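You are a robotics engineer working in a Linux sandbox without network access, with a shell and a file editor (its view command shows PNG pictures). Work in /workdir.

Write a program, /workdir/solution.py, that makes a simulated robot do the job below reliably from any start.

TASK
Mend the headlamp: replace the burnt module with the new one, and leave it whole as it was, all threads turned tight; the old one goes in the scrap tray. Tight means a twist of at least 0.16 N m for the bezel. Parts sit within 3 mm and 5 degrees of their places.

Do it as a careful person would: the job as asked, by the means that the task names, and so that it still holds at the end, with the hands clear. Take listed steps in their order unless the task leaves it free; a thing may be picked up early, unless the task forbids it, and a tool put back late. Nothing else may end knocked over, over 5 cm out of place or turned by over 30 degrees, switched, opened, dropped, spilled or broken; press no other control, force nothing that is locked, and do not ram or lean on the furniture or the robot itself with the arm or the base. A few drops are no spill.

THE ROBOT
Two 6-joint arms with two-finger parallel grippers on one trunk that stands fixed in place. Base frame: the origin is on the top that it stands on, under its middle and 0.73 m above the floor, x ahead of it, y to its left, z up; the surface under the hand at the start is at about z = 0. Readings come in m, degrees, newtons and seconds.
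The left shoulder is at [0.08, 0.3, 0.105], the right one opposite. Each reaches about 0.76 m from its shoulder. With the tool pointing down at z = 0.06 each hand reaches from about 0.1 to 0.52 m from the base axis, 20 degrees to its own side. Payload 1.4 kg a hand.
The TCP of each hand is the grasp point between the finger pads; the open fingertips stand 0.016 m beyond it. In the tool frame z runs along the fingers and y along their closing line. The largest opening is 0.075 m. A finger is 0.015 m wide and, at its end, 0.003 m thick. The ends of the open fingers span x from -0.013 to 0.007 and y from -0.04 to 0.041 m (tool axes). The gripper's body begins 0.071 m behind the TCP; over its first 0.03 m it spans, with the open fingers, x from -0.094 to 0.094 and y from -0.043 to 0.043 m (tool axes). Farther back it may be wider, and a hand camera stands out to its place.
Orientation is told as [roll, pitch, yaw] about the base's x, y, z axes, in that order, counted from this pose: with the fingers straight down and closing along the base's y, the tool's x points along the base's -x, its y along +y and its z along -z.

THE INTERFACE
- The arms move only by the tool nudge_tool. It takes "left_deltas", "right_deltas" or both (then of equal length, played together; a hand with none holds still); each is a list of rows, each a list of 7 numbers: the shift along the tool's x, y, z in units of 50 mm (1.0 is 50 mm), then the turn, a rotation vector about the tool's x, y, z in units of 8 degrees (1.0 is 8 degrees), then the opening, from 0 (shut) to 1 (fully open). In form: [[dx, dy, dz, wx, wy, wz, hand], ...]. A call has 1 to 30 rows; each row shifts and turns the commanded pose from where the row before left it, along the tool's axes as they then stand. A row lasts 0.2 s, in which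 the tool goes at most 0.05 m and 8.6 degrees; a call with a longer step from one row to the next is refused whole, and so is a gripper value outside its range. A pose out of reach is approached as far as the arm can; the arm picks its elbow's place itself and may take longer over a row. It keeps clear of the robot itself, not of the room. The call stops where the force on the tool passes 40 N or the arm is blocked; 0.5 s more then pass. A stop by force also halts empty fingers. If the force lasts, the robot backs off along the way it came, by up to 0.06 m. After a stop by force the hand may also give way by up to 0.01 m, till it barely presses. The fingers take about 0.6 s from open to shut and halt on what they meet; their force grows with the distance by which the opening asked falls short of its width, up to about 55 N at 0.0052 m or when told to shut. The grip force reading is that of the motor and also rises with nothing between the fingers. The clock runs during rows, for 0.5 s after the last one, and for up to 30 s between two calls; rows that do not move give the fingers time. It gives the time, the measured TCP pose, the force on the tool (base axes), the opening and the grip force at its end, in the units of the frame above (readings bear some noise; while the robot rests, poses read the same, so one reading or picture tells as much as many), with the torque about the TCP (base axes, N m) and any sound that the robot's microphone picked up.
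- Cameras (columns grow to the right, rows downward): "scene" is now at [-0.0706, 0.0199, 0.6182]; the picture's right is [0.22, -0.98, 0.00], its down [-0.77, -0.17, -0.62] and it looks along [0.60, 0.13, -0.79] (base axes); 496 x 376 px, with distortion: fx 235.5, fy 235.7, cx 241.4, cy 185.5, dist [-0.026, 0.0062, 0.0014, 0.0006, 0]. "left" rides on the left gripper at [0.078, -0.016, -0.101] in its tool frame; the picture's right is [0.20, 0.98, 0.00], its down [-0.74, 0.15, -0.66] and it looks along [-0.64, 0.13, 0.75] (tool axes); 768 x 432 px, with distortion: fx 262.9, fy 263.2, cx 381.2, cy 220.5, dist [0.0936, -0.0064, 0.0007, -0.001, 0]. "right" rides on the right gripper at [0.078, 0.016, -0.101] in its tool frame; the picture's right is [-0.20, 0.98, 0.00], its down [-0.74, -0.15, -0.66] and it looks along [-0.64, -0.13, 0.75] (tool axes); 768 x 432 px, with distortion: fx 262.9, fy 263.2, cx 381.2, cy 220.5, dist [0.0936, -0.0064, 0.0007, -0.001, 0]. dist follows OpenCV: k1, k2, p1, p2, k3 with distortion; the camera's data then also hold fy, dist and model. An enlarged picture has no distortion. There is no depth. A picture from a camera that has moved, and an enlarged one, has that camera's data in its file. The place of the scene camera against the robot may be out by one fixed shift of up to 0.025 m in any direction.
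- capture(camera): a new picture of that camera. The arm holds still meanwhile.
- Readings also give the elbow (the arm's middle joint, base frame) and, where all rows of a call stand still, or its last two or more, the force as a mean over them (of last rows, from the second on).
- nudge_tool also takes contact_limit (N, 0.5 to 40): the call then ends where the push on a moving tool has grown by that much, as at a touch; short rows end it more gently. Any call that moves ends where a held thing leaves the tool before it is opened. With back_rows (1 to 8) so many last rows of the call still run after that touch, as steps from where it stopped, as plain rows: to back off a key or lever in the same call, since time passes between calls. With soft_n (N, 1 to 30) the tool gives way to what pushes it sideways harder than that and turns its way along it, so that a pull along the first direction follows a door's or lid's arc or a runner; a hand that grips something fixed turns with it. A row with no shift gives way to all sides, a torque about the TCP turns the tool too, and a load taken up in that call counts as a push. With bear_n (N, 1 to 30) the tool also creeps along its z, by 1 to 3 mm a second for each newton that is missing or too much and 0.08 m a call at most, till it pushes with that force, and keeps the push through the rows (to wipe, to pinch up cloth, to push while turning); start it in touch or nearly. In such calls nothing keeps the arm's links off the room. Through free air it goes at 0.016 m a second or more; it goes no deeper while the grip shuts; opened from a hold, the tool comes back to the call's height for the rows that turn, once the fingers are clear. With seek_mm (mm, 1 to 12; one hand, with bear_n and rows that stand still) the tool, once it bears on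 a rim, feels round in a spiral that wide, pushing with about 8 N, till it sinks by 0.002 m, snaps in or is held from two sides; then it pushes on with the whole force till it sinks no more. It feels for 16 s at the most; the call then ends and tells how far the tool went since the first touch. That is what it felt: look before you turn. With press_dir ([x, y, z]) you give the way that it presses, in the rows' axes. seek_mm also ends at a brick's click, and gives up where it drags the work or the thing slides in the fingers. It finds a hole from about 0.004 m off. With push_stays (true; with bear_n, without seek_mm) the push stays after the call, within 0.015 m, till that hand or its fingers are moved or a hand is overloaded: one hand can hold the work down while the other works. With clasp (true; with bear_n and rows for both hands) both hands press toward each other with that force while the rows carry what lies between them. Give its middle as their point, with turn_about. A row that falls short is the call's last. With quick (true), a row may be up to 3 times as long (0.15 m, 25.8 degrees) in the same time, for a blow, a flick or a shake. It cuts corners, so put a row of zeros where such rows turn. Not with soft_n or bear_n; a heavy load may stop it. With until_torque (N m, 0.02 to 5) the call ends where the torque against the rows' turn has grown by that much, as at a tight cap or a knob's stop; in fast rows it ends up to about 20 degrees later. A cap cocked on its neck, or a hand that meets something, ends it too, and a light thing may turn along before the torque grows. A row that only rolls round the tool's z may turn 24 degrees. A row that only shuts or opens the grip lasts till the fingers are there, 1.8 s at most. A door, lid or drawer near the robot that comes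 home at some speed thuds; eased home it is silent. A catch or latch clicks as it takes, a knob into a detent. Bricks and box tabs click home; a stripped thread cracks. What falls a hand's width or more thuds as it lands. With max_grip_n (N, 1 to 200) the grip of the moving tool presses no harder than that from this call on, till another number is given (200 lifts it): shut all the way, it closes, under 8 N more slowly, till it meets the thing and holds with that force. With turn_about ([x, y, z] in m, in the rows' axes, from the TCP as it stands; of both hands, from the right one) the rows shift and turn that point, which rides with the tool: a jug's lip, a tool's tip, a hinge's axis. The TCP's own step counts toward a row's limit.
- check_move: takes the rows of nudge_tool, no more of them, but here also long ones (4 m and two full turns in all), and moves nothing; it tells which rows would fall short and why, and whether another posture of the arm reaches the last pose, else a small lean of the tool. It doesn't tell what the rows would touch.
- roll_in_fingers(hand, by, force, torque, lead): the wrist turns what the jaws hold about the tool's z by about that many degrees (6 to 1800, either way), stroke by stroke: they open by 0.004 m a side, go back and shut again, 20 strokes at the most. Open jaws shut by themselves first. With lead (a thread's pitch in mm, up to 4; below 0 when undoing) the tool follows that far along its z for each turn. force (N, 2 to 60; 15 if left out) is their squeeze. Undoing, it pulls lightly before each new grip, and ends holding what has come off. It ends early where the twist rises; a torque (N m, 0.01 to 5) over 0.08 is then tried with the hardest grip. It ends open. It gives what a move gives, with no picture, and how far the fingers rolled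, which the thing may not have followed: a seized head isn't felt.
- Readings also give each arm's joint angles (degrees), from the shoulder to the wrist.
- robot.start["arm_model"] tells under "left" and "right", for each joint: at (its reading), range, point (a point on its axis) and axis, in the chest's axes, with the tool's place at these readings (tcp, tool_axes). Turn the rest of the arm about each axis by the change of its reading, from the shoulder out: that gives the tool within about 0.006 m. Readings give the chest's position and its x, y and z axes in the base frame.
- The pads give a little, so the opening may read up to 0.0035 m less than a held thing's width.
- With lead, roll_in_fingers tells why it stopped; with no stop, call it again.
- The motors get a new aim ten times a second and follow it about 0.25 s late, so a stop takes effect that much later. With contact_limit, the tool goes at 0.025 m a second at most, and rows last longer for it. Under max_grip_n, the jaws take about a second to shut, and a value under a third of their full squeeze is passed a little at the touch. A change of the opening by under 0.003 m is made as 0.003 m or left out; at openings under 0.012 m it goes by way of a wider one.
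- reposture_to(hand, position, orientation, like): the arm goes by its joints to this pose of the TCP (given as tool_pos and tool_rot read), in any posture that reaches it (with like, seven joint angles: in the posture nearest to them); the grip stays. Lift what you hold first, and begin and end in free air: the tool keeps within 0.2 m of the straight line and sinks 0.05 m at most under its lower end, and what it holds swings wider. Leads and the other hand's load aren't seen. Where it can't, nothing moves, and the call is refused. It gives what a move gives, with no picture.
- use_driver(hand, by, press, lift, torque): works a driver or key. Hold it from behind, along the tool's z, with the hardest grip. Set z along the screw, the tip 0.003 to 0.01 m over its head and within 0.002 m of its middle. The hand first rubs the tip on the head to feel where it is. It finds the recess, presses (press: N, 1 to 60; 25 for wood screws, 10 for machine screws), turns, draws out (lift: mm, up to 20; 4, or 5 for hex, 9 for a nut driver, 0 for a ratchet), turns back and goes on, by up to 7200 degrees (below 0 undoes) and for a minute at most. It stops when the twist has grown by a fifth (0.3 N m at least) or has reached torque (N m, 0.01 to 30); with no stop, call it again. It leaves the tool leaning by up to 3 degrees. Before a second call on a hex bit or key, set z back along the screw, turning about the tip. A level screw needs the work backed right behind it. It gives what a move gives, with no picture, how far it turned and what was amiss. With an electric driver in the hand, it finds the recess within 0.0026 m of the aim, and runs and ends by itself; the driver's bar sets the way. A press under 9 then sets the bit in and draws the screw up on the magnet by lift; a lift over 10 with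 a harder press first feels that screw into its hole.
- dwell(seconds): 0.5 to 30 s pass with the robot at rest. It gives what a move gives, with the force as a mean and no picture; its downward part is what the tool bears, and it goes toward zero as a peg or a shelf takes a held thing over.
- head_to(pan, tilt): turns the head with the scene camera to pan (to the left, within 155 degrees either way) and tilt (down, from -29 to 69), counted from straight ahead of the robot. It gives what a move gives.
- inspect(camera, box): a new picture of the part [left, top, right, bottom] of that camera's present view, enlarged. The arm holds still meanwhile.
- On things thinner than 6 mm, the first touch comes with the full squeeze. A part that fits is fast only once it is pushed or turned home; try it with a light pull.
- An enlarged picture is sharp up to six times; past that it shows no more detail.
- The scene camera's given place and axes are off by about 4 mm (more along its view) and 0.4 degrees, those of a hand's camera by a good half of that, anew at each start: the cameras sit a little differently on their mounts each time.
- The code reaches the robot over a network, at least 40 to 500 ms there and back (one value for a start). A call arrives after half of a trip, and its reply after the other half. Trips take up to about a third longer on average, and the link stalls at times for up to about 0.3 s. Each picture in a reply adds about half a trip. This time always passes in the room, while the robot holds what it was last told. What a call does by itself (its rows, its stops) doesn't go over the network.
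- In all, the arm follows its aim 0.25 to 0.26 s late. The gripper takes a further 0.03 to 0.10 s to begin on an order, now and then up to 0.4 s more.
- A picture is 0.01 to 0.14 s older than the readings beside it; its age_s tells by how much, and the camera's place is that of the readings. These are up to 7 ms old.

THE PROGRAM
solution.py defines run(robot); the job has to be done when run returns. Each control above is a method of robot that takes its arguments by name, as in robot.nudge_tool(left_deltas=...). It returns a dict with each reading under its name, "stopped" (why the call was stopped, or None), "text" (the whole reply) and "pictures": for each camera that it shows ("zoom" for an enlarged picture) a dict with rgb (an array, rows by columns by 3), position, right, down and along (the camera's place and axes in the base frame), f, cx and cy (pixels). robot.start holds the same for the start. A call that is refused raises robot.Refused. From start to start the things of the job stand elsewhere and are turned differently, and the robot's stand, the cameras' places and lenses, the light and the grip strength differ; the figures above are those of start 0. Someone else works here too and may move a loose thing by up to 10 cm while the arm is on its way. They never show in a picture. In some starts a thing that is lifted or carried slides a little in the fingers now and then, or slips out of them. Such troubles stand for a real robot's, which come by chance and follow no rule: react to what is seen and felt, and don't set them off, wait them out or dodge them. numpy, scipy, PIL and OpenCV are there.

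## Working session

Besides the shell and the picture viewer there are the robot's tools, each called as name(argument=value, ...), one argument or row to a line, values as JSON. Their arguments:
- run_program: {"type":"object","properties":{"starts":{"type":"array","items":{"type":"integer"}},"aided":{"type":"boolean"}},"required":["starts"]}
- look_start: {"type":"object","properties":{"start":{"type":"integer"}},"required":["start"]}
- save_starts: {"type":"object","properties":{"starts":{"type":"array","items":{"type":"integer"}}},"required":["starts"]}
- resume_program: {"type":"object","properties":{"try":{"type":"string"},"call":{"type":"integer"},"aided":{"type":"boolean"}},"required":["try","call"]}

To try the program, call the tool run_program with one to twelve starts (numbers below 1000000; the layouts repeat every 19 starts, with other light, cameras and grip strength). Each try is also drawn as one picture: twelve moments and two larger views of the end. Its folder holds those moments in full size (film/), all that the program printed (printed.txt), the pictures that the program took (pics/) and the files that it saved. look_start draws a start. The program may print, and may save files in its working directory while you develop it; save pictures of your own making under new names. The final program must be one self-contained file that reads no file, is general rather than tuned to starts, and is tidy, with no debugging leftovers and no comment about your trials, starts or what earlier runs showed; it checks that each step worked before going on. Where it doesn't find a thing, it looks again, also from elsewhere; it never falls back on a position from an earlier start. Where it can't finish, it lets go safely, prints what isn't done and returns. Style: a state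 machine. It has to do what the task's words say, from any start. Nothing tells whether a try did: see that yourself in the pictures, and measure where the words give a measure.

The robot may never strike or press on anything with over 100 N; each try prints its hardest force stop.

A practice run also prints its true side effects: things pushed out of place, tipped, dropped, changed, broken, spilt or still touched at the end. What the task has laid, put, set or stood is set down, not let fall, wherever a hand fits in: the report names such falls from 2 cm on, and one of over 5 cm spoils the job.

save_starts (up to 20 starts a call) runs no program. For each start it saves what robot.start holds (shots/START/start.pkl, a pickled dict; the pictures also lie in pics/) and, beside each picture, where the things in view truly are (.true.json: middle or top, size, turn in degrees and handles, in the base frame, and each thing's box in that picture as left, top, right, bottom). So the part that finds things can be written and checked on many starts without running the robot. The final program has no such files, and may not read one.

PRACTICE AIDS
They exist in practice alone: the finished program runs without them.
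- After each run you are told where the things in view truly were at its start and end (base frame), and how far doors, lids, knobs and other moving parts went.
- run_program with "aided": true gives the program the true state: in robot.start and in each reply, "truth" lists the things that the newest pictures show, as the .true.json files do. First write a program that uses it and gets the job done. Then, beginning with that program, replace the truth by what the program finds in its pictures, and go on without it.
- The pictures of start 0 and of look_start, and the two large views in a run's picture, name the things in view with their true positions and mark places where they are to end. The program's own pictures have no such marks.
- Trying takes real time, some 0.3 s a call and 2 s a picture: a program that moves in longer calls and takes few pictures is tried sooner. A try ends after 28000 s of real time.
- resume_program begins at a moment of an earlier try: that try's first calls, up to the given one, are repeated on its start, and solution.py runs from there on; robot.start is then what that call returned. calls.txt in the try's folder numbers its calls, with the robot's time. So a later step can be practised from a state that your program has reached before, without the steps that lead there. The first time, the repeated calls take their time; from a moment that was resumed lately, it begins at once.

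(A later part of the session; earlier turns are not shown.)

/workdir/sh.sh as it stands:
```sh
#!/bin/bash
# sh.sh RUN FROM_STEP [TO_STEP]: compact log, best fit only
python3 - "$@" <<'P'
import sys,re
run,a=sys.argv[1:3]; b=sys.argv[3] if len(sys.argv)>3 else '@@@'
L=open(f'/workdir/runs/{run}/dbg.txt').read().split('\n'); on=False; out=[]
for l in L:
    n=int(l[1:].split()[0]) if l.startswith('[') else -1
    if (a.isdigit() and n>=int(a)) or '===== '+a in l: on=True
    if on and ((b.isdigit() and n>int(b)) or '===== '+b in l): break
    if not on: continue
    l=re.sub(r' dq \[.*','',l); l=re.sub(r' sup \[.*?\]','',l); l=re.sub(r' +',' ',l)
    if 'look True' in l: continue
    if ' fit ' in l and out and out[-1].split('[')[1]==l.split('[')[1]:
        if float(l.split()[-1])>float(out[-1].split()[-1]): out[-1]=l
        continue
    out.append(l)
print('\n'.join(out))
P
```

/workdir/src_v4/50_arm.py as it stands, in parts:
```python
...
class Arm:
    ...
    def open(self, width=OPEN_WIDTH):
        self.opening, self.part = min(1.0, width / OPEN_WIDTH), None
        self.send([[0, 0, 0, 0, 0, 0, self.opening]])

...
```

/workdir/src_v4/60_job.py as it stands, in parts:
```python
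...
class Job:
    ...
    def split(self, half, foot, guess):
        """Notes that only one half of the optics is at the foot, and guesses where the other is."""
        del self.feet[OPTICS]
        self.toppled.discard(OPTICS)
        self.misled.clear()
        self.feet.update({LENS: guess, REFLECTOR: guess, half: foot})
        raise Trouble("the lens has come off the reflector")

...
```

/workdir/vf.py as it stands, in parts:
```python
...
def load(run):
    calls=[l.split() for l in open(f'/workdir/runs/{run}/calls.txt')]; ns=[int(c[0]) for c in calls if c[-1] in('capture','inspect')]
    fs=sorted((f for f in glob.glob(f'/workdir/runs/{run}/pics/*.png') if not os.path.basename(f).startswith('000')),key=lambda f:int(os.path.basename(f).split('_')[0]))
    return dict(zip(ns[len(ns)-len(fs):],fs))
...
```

```bash
cd /workdir && ./sh.sh 043_start258 476 603 | grep -v "nospot\|  find .*None" | cut -c1-150 | awk '/TRUTH|TROUBLE|=====|PLAN|tumble|fit |find/' | head -120
```

```text
[476 931s] fit reflector [246.6 163.1 11.0] tilt [0.1 0.1] share 0.77
[476 931s] ===== JOIN_OPTICS
[476 931s] PLAN reflector left lean 0 0
[480 938s] fit reflector [247.1 164.0 11.2] tilt [ 0.1 -0.0] share 0.95
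[480 938s] PLAN lens left lean 10 0
[484 943s] fit lens [315.8 3.2 43.3] tilt [ 0.0 -0.0] share 0.45
[485 943s] find lens 485 None
[487 950s] find lens 487 ('array', array([347.5, 167.5, 12.0]))
[487 950s] PLAN lens left lean 0 -30
[491 955s] fit lens [343.4 167.9 12.5] tilt [0.1 0.0] share 0.33
[492 955s] find lens 492 ('array', array([345.5, 168.5, 12.0]))
[492 955s] PLAN lens left lean 0 -30
[496 961s] fit lens [343.5 168.0 12.4] tilt [0.1 0.0] share 0.33
[497 961s] find lens 497 ('array', array([345.5, 168.5, 12.0]))
[497 961s] PLAN lens left lean 0 -60
[501 967s] fit lens [343.9 167.4 12.3] tilt [ 0.0 -0.1] share 0.34
[502 967s] find lens 502 ('array', array([345.5, 168.5, 12.0]))
[502 967s] !!!! TROUBLE the lens does not stand as it seemed to
[502 967s] ===== RECOVER
[502 967s] ===== RIGHT
[510 982s] tumble locate lens [345.9 168.5 17.8] [-12.3 -7.2 99.0] share 0.60
[510 982s] PLAN lens left tumble [100.0 0.0 -8.2] top [-12.3 -7.2 99.0] at [345.9 168.5 17.8]
[514 1005s] TRUTH scrap tray [416.0 185.0 12.0] tilt 0 yaw -90.0
[517 1012s] TRUTH lens [348.0 168.0 11.0] tilt 164 yaw 17.0
[518 1015s] TRUTH lens [348.0 168.0 74.0] tilt 164 yaw 17.0
[519 1018s] TRUTH lens [243.0 -19.0 73.0] tilt 164 yaw 11.0
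[520 1020s] TRUTH lens [244.0 -21.0 72.0] tilt 167 yaw 12.0
[521 1021s] TRUTH lens [244.0 -19.0 23.0] tilt 167 yaw 12.0
[522 1024s] TRUTH lens [244.0 -19.0 12.0] tilt 167 yaw 12.0
[523 1025s] TRUTH lens [242.0 -18.0 12.0] tilt 180 yaw 12.0
[527 1028s] fit lens [241.4 -17.8 7.2] tilt [0.2 0.3] share 0.99
[527 1028s] ===== JOIN_OPTICS
[527 1028s] PLAN reflector left lean 0 0
[531 1036s] fit reflector [247.1 163.7 11.5] tilt [ 0.1 -0.1] share 0.97
[531 1036s] PLAN lens left lean 0 -30
[535 1042s] fit lens [242.2 -18.1 5.8] tilt [-0.2 0.0] share 1.00
[540 1050s] fit lens [242.0 -17.7 6.4] tilt [-0.2 -0.0] share 1.00
[543 1055s] fit lens [241.6 -15.8 7.6] tilt [-0.1 -0.0] share 0.99
[546 1059s] fit lens [241.3 -14.6 8.4] tilt [ 0.0 -0.0] share 0.97
[548 1066s] TRUTH lens [243.0 -19.0 72.0] tilt 180 yaw 12.0
[550 1066s] fit lens [242.5 -14.7 69.6] tilt [ 0.4 -0.0] share 0.92
[551 1069s] TRUTH lens [244.0 -19.0 74.0] tilt 180 yaw 12.0
[552 1071s] TRUTH lens [248.0 158.0 79.0] tilt 179 yaw 7.0
[553 1074s] TRUTH lens [249.0 158.0 47.0] tilt 179 yaw 7.0
[554 1077s] TRUTH lens [249.0 159.0 47.0] tilt 180 yaw 7.0
[556 1077s] fit lens [248.9 159.3 41.4] tilt [-0.4 0.3] share 0.90
[556 1077s] fit reflector [247.0 164.1 11.1] tilt [0.1 0.1] share 0.88
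[557 1081s] TRUTH lens [248.0 162.0 49.0] tilt 180 yaw 7.0
[559 1081s] fit lens [247.7 162.1 43.3] tilt [-0.2 0.3] share 0.88
[559 1081s] fit reflector [246.8 164.1 11.9] tilt [-0.0 0.1] share 0.96
[560 1086s] TRUTH lens [248.0 163.0 49.0] tilt 180 yaw 7.0
[562 1086s] fit lens [247.5 163.7 43.5] tilt [-0.0 0.2] share 0.91
[562 1086s] fit reflector [246.8 164.1 12.1] tilt [-0.1 0.0] share 0.96
[563 1090s] TRUTH lens [247.0 164.0 35.0] tilt 180 yaw 7.0
[565 1090s] fit lens [246.3 164.5 29.8] tilt [0.3 0.0] share 0.93
[569 1094s] fit lens [246.4 164.5 29.7] tilt [ 0.2 -0.0] share 0.99
[569 1094s] ===== FIT_OPTICS
[569 1094s] PLAN reflector and lens left lean 10 0
[573 1099s] fit reflector and lens [247.0 164.0 12.5] tilt [-0.4 0.5] share 0.86
[578 1107s] fit reflector and lens [246.9 164.0 12.7] tilt [-0.1 0.3] share 0.78
[579 1112s] TRUTH reflector [248.0 165.0 12.0] tilt 0 yaw -107.0
[579 1112s] TRUTH lens [248.0 165.0 35.0] tilt 180 yaw 6.0
[580 1114s] TRUTH reflector [247.0 166.0 74.0] tilt 0 yaw -107.0
[580 1114s] TRUTH lens [247.0 166.0 97.0] tilt 180 yaw 6.0
[581 1114s] TRUTH reflector [248.0 166.0 74.0] tilt 0 yaw -107.0
[582 1114s] fit reflector and lens [247.4 166.0 74.5] tilt [-0.2 0.2] share 0.74
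[584 1114s] TRUTH reflector [248.0 165.0 74.0] tilt 0 yaw -107.0
[584 1114s] fit reflector's foot [247.7 165.8 74.4] tilt [-0.3 0.2] share 0.93
[585 1120s] TRUTH reflector [320.0 1.0 70.0] tilt 1 yaw -121.0
[585 1120s] TRUTH lens [320.0 1.0 93.0] tilt 179 yaw -8.0
[586 1121s] TRUTH reflector [321.0 0.0 71.0] tilt 0 yaw -121.0
[586 1121s] TRUTH lens [321.0 0.0 94.0] tilt 180 yaw -8.0
[587 1124s] TRUTH reflector [321.0 0.0 66.0] tilt 1 yaw -122.0
[587 1124s] TRUTH lens [321.0 0.0 89.0] tilt 179 yaw -9.0
[589 1124s] fit reflector and lens [321.0 0.7 67.4] tilt [ 0.2 -0.6] share 0.89
[589 1124s] fit neck [319.8 0.2 43.3] tilt [-0.0 0.0] share 0.97
[590 1129s] TRUTH reflector [320.0 0.0 66.0] tilt 1 yaw -122.0
[590 1129s] TRUTH lens [320.0 0.0 89.0] tilt 179 yaw -8.0
[592 1129s] fit reflector and lens [320.1 0.2 67.6] tilt [ 0.2 -0.2] share 0.90
[592 1129s] fit neck [320.0 0.1 43.1] tilt [-0.0 0.0] share 0.98
[594 1129s] fit reflector's foot [320.2 0.2 67.5] tilt [ 0.2 -0.2] share 1.00
[595 1134s] TRUTH new module [320.0 0.0 43.0] tilt 1 yaw 164.0
[595 1134s] TRUTH reflector [320.0 0.0 55.0] tilt 1 yaw -122.0
[595 1134s] TRUTH lens [320.0 0.0 78.0] tilt 179 yaw -8.0
[597 1134s] fit reflector and lens [320.0 0.4 55.9] tilt [ 0.2 -0.2] share 0.87
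[598 1136s] TRUTH new module [320.0 0.0 43.0] tilt 0 yaw 164.0
[598 1136s] TRUTH reflector [320.0 0.0 55.0] tilt 0 yaw -122.0
[598 1136s] TRUTH lens [320.0 0.0 78.0] tilt 180 yaw -8.0
[601 1138s] fit neck's side [320.1 0.3 43.0] tilt [-0.1 -0.1] share 0.99
[603 1138s] fit reflector and lens [320.0 0.5 55.8] tilt [-0.2 0.3] share 0.91
[603 1138s] ===== FIT_BEZEL
[603 1138s] PLAN bezel left lean 10 0
```

```bash
cd /workdir && ./sh.sh 043_start254 447 570 | grep -v "nospot\|  find .*None" | cut -c1-150 | awk '/TRUTH|TROUBLE|=====|PLAN|tumble|fit |find|close|shake/' | head -70
```

```text
[447 893s] fit burnt module [322.0 -2.4 74.9] tilt [ 0.0 -4.4] share 0.69
[448 896s] TRUTH burnt module [320.0 0.0 40.0] tilt 28 yaw -85.0
[449 900s] !!!! TROUBLE dropped
[449 900s] ===== RECOVER
[450 902s] ===== SCRAP_OLD
[450 902s] PLAN burnt module left lean 0 -60
[454 907s] fit burnt module [345.5 42.3 12.7] tilt [-0.1 -0.3] share 0.19
[455 907s] find burnt module 455 None
[457 913s] find burnt module 457 None
[459 918s] find burnt module 459 None
[461 922s] find burnt module 461 None
[463 927s] find burnt module 463 None
[466 935s] find burnt module 466 None
[468 939s] find burnt module 468 None
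[470 944s] find burnt module 470 None
[472 951s] find toppled burnt module ('array', array([300.5, 139.5, 12.0]))
[472 951s] !!!! TROUBLE the burnt module has toppled
[472 951s] ===== RECOVER
[472 951s] ===== RIGHT
[480 966s] tumble locate burnt module [315.8 143.1 27.9] [-4.8 99.9 2.1] share 0.39
[481 966s] find burnt module 481 None
[483 988s] find burnt module 483 None
[485 992s] find burnt module 485 None
[487 996s] find burnt module 487 None
[489 1002s] find burnt module 489 None
[492 1010s] find burnt module 492 None
[494 1014s] find burnt module 494 None
[496 1019s] find burnt module 496 None
[498 1026s] find toppled burnt module ('array', array([330.5, 135.5, 12.0]))
[498 1026s] !!!! TROUBLE the burnt module has toppled
[498 1026s] ===== RECOVER
[498 1026s] ===== RIGHT
[506 1041s] tumble locate burnt module [320.8 143.3 26.8] [ -7.6 -99.7 1.1] share 0.39
[507 1041s] find burnt module 507 None
[509 1063s] find burnt module 509 None
[511 1068s] find burnt module 511 None
[513 1071s] find burnt module 513 None
[515 1077s] find burnt module 515 None
[518 1085s] find burnt module 518 None
[520 1088s] find burnt module 520 None
[522 1094s] find burnt module 522 None
[524 1101s] find toppled burnt module ('array', array([302.5, 119.5, 12.0]))
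[524 1101s] !!!! TROUBLE the burnt module has toppled
[524 1101s] ===== RECOVER
[524 1101s] ===== RIGHT
[532 1116s] tumble locate burnt module [317.0 135.8 25.4] [-23.7 71.8 65.4] share 0.33
[533 1116s] find burnt module 533 None
[535 1138s] find burnt module 535 None
[537 1142s] find burnt module 537 None
[539 1146s] find burnt module 539 None
[541 1152s] find burnt module 541 None
[544 1160s] find burnt module 544 None
[546 1164s] find burnt module 546 None
[548 1169s] find burnt module 548 None
[550 1176s] find toppled burnt module ('array', array([ 298.5, -138.5, 12.0]))
[550 1176s] !!!! TROUBLE the burnt module has toppled
[550 1176s] ===== RECOVER
[550 1176s] ===== RIGHT
[558 1194s] tumble locate burnt module [ 312.5 -146.7 27.7] [-13.9 94.8 28.7] share 0.52
[558 1194s] PLAN burnt module left tumble [ 19.6 33.0 -33.0] top [-13.9 94.8 28.7] at [ 312.5 -146.7 27.7]
[565 1227s] shake l foot [ 311.0 -145.8 12.2] tilt 0.0 spin 20 err [-1.5 0.9 0.2] F [-0.8, 2.0, -0.7] tw 0.0 w 0.0522
[567 1233s] !!!! TROUBLE the fingers did not close on the burnt module
[567 1233s] ===== RECOVER
[568 1235s] ===== RIGHT
```

```bash
cd /workdir && ./sh.sh 043_start254 170 325 | grep -v "nospot\|  find .*None" | cut -c1-130 | awk '/TRUTH|TROUBLE|=====|PLAN|tumble|fit refl|find/' | head -60
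```

```text
[170 328s] ===== JOIN_OPTICS
[170 328s] PLAN reflector left lean 18 -30
[174 333s] fit reflector [302.3 18.5 12.1] tilt [0.0 0.0] share 0.34
[175 333s] find reflector 175 None
[177 340s] find reflector 177 None
[179 344s] find reflector 179 None
[181 348s] find reflector 181 ('array', array([228.5, 14.5, 12.0]))
[181 348s] PLAN reflector right lean 0 0
[186 360s] fit reflector [227.9 13.9 13.2] tilt [ 0.1 -0.1] share 0.44
[187 360s] find reflector 187 None
[189 367s] find reflector 189 None
[191 371s] find reflector 191 None
[193 375s] find reflector 193 ('array', array([226.5, 9.5, 12.0]))
[193 375s] PLAN reflector right lean 0 -30
[198 387s] fit reflector [228.3 13.6 10.7] tilt [0.0 0.0] share 0.62
[198 387s] PLAN lens right lean 0 30
[208 407s] TRUTH lens [ 242.0 -161.0 12.0] tilt 0 yaw -101.0
[209 410s] TRUTH lens [ 241.0 -162.0 74.0] tilt 0 yaw -101.0
[210 410s] TRUTH lens [ 241.0 -161.0 74.0] tilt 0 yaw -101.0
[212 414s] TRUTH lens [230.0 11.0 73.0] tilt 1 yaw -78.0
[213 416s] TRUTH lens [230.0 10.0 42.0] tilt 0 yaw -78.0
[214 419s] TRUTH lens [230.0 10.0 40.0] tilt 1 yaw -78.0
[216 419s] fit reflector [228.6 13.5 11.4] tilt [-0.0 0.1] share 0.60
[217 424s] TRUTH lens [228.0 12.0 44.0] tilt 0 yaw -77.0
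[219 424s] TRUTH lens [229.0 12.0 44.0] tilt 0 yaw -77.0
[219 424s] fit reflector [228.8 13.6 10.9] tilt [-0.0 -0.1] share 0.71
[220 427s] TRUTH lens [229.0 13.0 34.0] tilt 0 yaw -77.0
[223 432s] TRUTH lens [229.0 13.0 34.0] tilt 1 yaw -78.0
[226 435s] TRUTH lens [230.0 14.0 76.0] tilt 0 yaw -78.0
[227 438s] TRUTH lens [231.0 12.0 74.0] tilt 0 yaw -18.0
[228 441s] TRUTH lens [230.0 12.0 44.0] tilt 0 yaw -18.0
[229 444s] TRUTH lens [229.0 13.0 42.0] tilt 0 yaw -18.0
[231 444s] fit reflector [228.6 14.7 10.8] tilt [-0.0 -0.1] share 0.67
[232 447s] TRUTH lens [229.0 13.0 34.0] tilt 0 yaw -18.0
[235 452s] TRUTH reflector [230.0 13.0 12.0] tilt 180 yaw -96.0
[235 452s] TRUTH lens [230.0 13.0 34.0] tilt 0 yaw -18.0
[238 455s] TRUTH reflector [229.0 13.0 12.0] tilt 180 yaw -96.0
[238 455s] TRUTH lens [230.0 14.0 74.0] tilt 0 yaw -18.0
[239 459s] TRUTH lens [227.0 16.0 76.0] tilt 0 yaw -107.0
[240 462s] TRUTH lens [227.0 15.0 47.0] tilt 0 yaw -107.0
[241 465s] TRUTH lens [229.0 15.0 45.0] tilt 0 yaw -107.0
[243 465s] fit reflector [229.4 13.4 10.9] tilt [ 0.0 -0.1] share 0.62
[244 469s] TRUTH lens [229.0 14.0 43.0] tilt 0 yaw -108.0
[246 469s] fit reflector [229.4 13.4 11.0] tilt [-0.0 -0.0] share 0.71
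[247 473s] TRUTH reflector [229.0 13.0 12.0] tilt 179 yaw -96.0
[247 473s] TRUTH lens [229.0 14.0 34.0] tilt 0 yaw -108.0
[248 473s] TRUTH reflector [229.0 13.0 12.0] tilt 180 yaw -96.0
[250 478s] TRUTH reflector [229.0 14.0 12.0] tilt 180 yaw -96.0
[253 481s] TRUTH reflector [229.0 13.0 12.0] tilt 180 yaw -96.0
[253 481s] TRUTH lens [229.0 13.0 74.0] tilt 0 yaw -108.0
[254 486s] TRUTH lens [233.0 12.0 74.0] tilt 0 yaw 12.0
[255 488s] TRUTH lens [232.0 11.0 43.0] tilt 0 yaw 12.0
[256 491s] TRUTH lens [232.0 11.0 44.0] tilt 0 yaw 12.0
[258 491s] fit reflector [232.0 8.5 11.4] tilt [-0.0 -0.0] share 0.23
[259 496s] TRUTH lens [232.0 12.0 43.0] tilt 0 yaw 12.0
[261 496s] fit reflector [230.5 13.5 12.2] tilt [0.0 0.0] share 0.26
[262 500s] TRUTH lens [232.0 12.0 35.0] tilt 0 yaw 12.0
[265 504s] TRUTH lens [232.0 12.0 35.0] tilt 1 yaw 12.0
[268 508s] TRUTH lens [233.0 13.0 73.0] tilt 0 yaw 12.0
[268 508s] !!!! TROUBLE the lens does not go onto its seat
```

```bash
cd /workdir && for r in 022 024 029 032 033 041 042; do for d in runs/${r}_*; do grep "^Trying" $d/printed.txt | grep -v dropped | sort | uniq -c | sed "s|^ *|$(basename $d) |"; done; done | cut -c1-170
```

```text
022_start0 1 Trying to put in the new module: the new module does not go onto its seat.
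022_start10 1 Trying to put in the new module: the new module does not go onto its seat.
022_start10 1 Trying to put in the new module: the new module is not between the fingers.
022_start18 5 Trying to put in the new module: the new module is not between the fingers.
022_start18 1 Trying to take off the reflector and lens: the reflector and lens does not stand where it was put.
024_start15 5 Trying to put the burnt module in the scrap tray: the fingers did not close on the burnt module.
024_start15 1 Trying to take off the reflector and lens: the reflector and lens is not where it was seen.
024_start18 5 Trying to put back the reflector and lens: the reflector and lens is not where it was seen.
024_start18 1 Trying to take off the reflector and lens: the reflector and lens does not stand where it was put.
024_start201 1 Trying to take off the bezel: the lamp does not stay behind.
024_start201 5 Trying to unscrew the bezel: the bezel is nowhere to be seen.
024_start206 1 Trying to put the burnt module in the scrap tray: the burnt module does not stand where it was put.
029_start207 5 Trying to free the hands: the left arm cannot reach.
029_start207 1 Trying to put back the bezel: the left arm cannot reach.
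029_start213 2 Trying to put back the reflector and lens: the reflector and lens does not sit right.
029_start213 3 Trying to put back the reflector and lens: the reflector and lens is nowhere to be seen.
029_start215 1 Trying to put back the reflector and lens: the reflector and lens does not go onto its seat.
029_start218 4 Trying to put back the bezel: the bezel does not go onto its seat.
032_start207 1 Trying to put back the reflector and lens: the left arm stopped (stopped in row 8 (left hand): the held thing left the tool; the commanded pose is now the 
032_start218 4 Trying to put back the reflector and lens: the reflector is not seen under the lens.
032_start221 1 Trying to put back the reflector and lens: the left arm stopped (stopped in row 8 (left hand): the held thing left the tool; the commanded pose is now the 
032_start224 1 Trying to put back the reflector and lens: the left arm stopped (stopped in row 8 (left hand): the held thing left the tool; the commanded pose is now the 
032_start225 1 Trying to free the hands: the left arm stopped (stopped in row 2 (left hand): the held thing left the tool; the commanded pose is now the measured one).
032_start225 3 Trying to put the burnt module in the scrap tray: the fingers did not close on the burnt module.
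032_start225 1 Trying to put the burnt module in the scrap tray: the left arm stopped (stopped in row 1 (left hand): the held thing left the tool; the commanded pose is n
032_start226 2 Trying to free the hands: the lens has come off the reflector.
032_start226 1 Trying to put back the reflector and lens: the reflector and lens has shifted in the fingers.
032_start226 2 Trying to put back the reflector and lens: the reflector is not seen under the lens.
032_start226 1 Trying to put the burnt module in the scrap tray: the left arm stopped (stopped in row 4 (left hand): the held thing left the tool; the commanded pose is n
032_start227 2 Trying to put in the new module: the left arm stopped (stopped in row 8 (left hand): the held thing left the tool; the commanded pose is now the measured o
032_start227 3 Trying to put in the new module: the new module is nowhere to be seen.
041_start232 1 Trying to put in the new module: the new module is not between the fingers.
041_start234 2 Trying to free the hands: the lens has come off the reflector.
041_start234 1 Trying to put back the reflector and lens: the reflector is not seen under the lens.
041_start234 1 Trying to take off the reflector and lens: the reflector and lens has shifted in the fingers.
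041_start235 1 Trying to free the hands: the lens has come off the reflector.
041_start235 3 Trying to put back the reflector and lens: the reflector and lens does not stand as it seemed to.
041_start235 1 Trying to put back the reflector and lens: the reflector is not seen under the lens.
041_start235 5 Trying to put the lens back on the reflector: the reflector does not stand as it seemed to.
041_start235 1 Trying to put the lens back on the reflector: the reflector has toppled.
041_start235 3 Trying to stand up what has toppled: the reflector and lens does not lie as it seemed to.
041_start235 6 Trying to stand up what has toppled: the reflector does not lie as it seemed to.
041_start236 1 Trying to put the lens back on the reflector: the reflector has toppled.
041_start236 9 Trying to stand up what has toppled: the reflector has toppled.
041_start236 1 Trying to take off the reflector and lens: the lens has come off the reflector.
041_start237 1 Trying to put the burnt module in the scrap tray: the left arm stopped (stopped in row 4 (left hand): the held thing left the tool; the commanded pose is n
042_start244 1 Trying to put the lens back on the reflector: the lens does not stand as it seemed to.
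042_start244 2 Trying to put the lens back on the reflector: the reflector does not stand as it seemed to.
042_start244 1 Trying to put the lens back on the reflector: the reflector has toppled.
042_start244 3 Trying to stand up what has toppled: the fingers did not close on the reflector.
042_start244 2 Trying to stand up what has toppled: the lens does not lie as it seemed to.
042_start244 2 Trying to stand up what has toppled: the reflector does not lie as it seemed to.
042_start244 2 Trying to stand up what has toppled: the reflector has toppled.
042_start244 1 Trying to take off the bezel: the bezel is nowhere to be seen.
042_start244 1 Trying to take off the reflector and lens: the lens does not stand as it seemed to.
```

```bash
cd /workdir; cat rep.py | head -40
```

```text
"""python3 rep.py NNN : compact report of a batch from dbg.txt"""
import sys,glob,re,collections
for d in sorted(glob.glob(f'/workdir/runs/{sys.argv[1]}_*')):
    L=open(d+'/dbg.txt').read().split('\n'); step=None; tr=[]; T={}; tw=0
    for l in L:
        if '=====' in l: step=l.split()[-1]
        if 'TROUBLE' in l: tr.append(l[1:].split()[0]+' '+step+':'+re.sub(r'\(stopped in row (\d+).*?: ',r'(r\1 ',l.split('TROUBLE')[1])[:60])
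        m=re.search(r'TRUTH (.*?) \[(.*)\] tilt (\d+)',l)
        if m: T[m[1]]=([float(x) for x in m[2].split()],int(m[3]))
        m=re.search(r' tw (\S+)',l)
        if m and step=='TIGHTEN': tw=max(tw,float(m[1]))
    b=T['bezel']; body=T['headlamp body']
    print(d.split('/')[-1],open(d+'/printed.txt').read().strip().split('\n')[-1][:26],'bezel',b[0][2],b[1],'tw',tw,'Traceback' if any('Traceback' in l for l in L) else '')
    for t in tr[:10]: print('      ',t)
```

```bash
cd /workdir && python3 - <<'P'
import glob,pickle,numpy as np,collections
D=collections.defaultdict(list)
for f in sorted(glob.glob('runs/04[123]_*/fits.pkl')+glob.glob('runs/032_*/fits.pkl')):
    try: F=pickle.load(open(f,'rb'))
    except Exception as e: continue
    best={}
    for x in F:
        if x['name']=='stays' or not x['zoom'] or x['rise']!=0.002: continue
        k=(x['n'],x['name'])
        if k not in best or x['share']>best[k]['share']: best[k]=x
    for (n,name),x in best.items():
        if x['share']>.58 and x['expected'][2,3]<.02: D[name].append(((x['pose'][2,3]-x['expected'][2,3])*1000,f.split('/')[1],n,round(x['share'],2)))
for k,v in D.items():
    e=np.array([a[0] for a in v]); print(k,len(e),np.percentile(e,[0,1,10,50,90,99,100]).round(1)); print('   ',[(round(a[0],1),*a[1:]) for a in v if abs(a[0])>3.2][:14])
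P
```

```text
bezel 103 [-1.5 -1.3 -0.8 -0.4  0.1  0.6  0.7]
    []
reflector and lens 122 [-1.5 -1.2 -0.9 -0.3  0.2  0.7  0.7]
    []
burnt module 52 [-1.4 -1.4 -0.9  0.   0.5  0.8  0.9]
    []
new module 153 [-1.1 -0.9 -0.3  0.2  0.6  0.8  1.1]
    []
lens 66 [-6.2 -5.8 -1.8 -0.8 -0.1  0.7  1.1]
    [(np.float64(-4.8), '043_start258', 527, np.float64(0.99)), (np.float64(-6.2), '043_start258', 535, np.float64(1.0)), (np.float64(-5.6), '043_start258', 540, np.float64(1.0)), (np.float64(-4.4), '043_start258', 543, np.float64(0.99)), (np.float64(-3.6), '043_start258', 546, np.float64(0.97))]
reflector 49 [-1.6 -1.5 -1.2 -0.4  0.3  1.2  1.2]
    []
```

```bash
cd /workdir && cat ed.py && cat exp.py | head -30 && python3 - <<'P'
import glob,pickle,numpy as np,collections
D=collections.defaultdict(list)
for f in sorted(glob.glob('runs/04[123]_*/fits.pkl')+glob.glob('runs/032_*/fits.pkl')):
    try: F=pickle.load(open(f,'rb'))
    except Exception as e: continue
    best={}
    for x in F:
        if x['name']=='stays' or not x['zoom'] or x['rise']!=0.002: continue
        k=(x['n'],x['name'])
        if k not in best or x['share']>best[k]['share']: best[k]=x
    for (n,name),x in best.items():
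        if x['share']>.58 and x['expected'][2,3]==.043: D[name].append(((x['pose'][2,3]-x['expected'][2,3])*1000,f.split('/')[1],n,round(x['share'],2)))
for k,v in D.items():
    e=np.array([a[0] for a in v]); print(k,len(e),np.percentile(e,[0,1,10,50,90,99,100]).round(1)); print('   ',[(round(float(a[0]),1),*a[1:]) for a in v if abs(a[0])>2.5][:14])
P
```

```text
def sub(f,a,b):
    f='/workdir/'+f; s=open(f).read(); assert s.count(a)==1,(f,a,s.count(a)); open(f,'w').write(s.replace(a,b))
def between(f,a,b,new):
    """replace from the start of a up to (not including) b"""
    f='/workdir/'+f; s=open(f).read(); assert s.count(a)==1,(f,a,s.count(a)); i=s.index(a); j=s.index(b,i+1) if b else len(s); open(f,'w').write(s[:i]+new+s[j:])
from dev import *
def stand_up(job,part,first=None,rounds=9):
    for i in range(rounds):
        try:
            if i==0 and first: first()
            elif job.toppled: job.right()
            elif part not in job.feet: out('GONE',part.name); return False
            else: job.approach(part,job.feet[part]); out('STANDS',part.name); return True
        except Trouble as t:
            job.recover()
            if 'nowhere' in str(t): return False
def topple(job,part,forget=False):
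    real=Job.study; job.toppled.clear()
    def fake(s,p): Job.study=real; return frame(FINGERS_DOWN,job.feet[part]+min(part.pads,part.height/2)*UP)
    def first():
        job.approach(part,job.feet[part])
        job.toppled.add(part); Job.study=fake
        try: job.right()
        finally:
            if forget: job.tops.clear()
    out('######## TOPPLE',part.name); return stand_up(job,part,first)
def s227(job):
    stand_up(job,NEW_MODULE,lambda:job.search(job.arms[0],NEW_MODULE))
    job.park(OLD_MODULE)
    if topple(job,OLD_MODULE,True): job.scrap_old()
    topple(job,BEZEL); topple(job,OPTICS,True)
SCRIPTS={286:('032_start227/state_196_FIT_NEW.pkl',s227)}
def s219(job):
    arm=job.approach(OPTICS,job.feet[OPTICS]); spin=arm.spin; res=[]
    for lean in (0,10,18,25):
burnt module 100 [-0.5 -0.3  0.   0.3  0.6  0.7  2.2]
    []
neck 99 [-0.4 -0.3 -0.1  0.1  0.5  0.8  1.1]
    []
new module 28 [-0.1 -0.   0.1  0.4  0.8  0.8  0.8]
    []
neck's side 267 [-0.7 -0.5 -0.2  0.1  0.5  0.9  1.4]
    []
```

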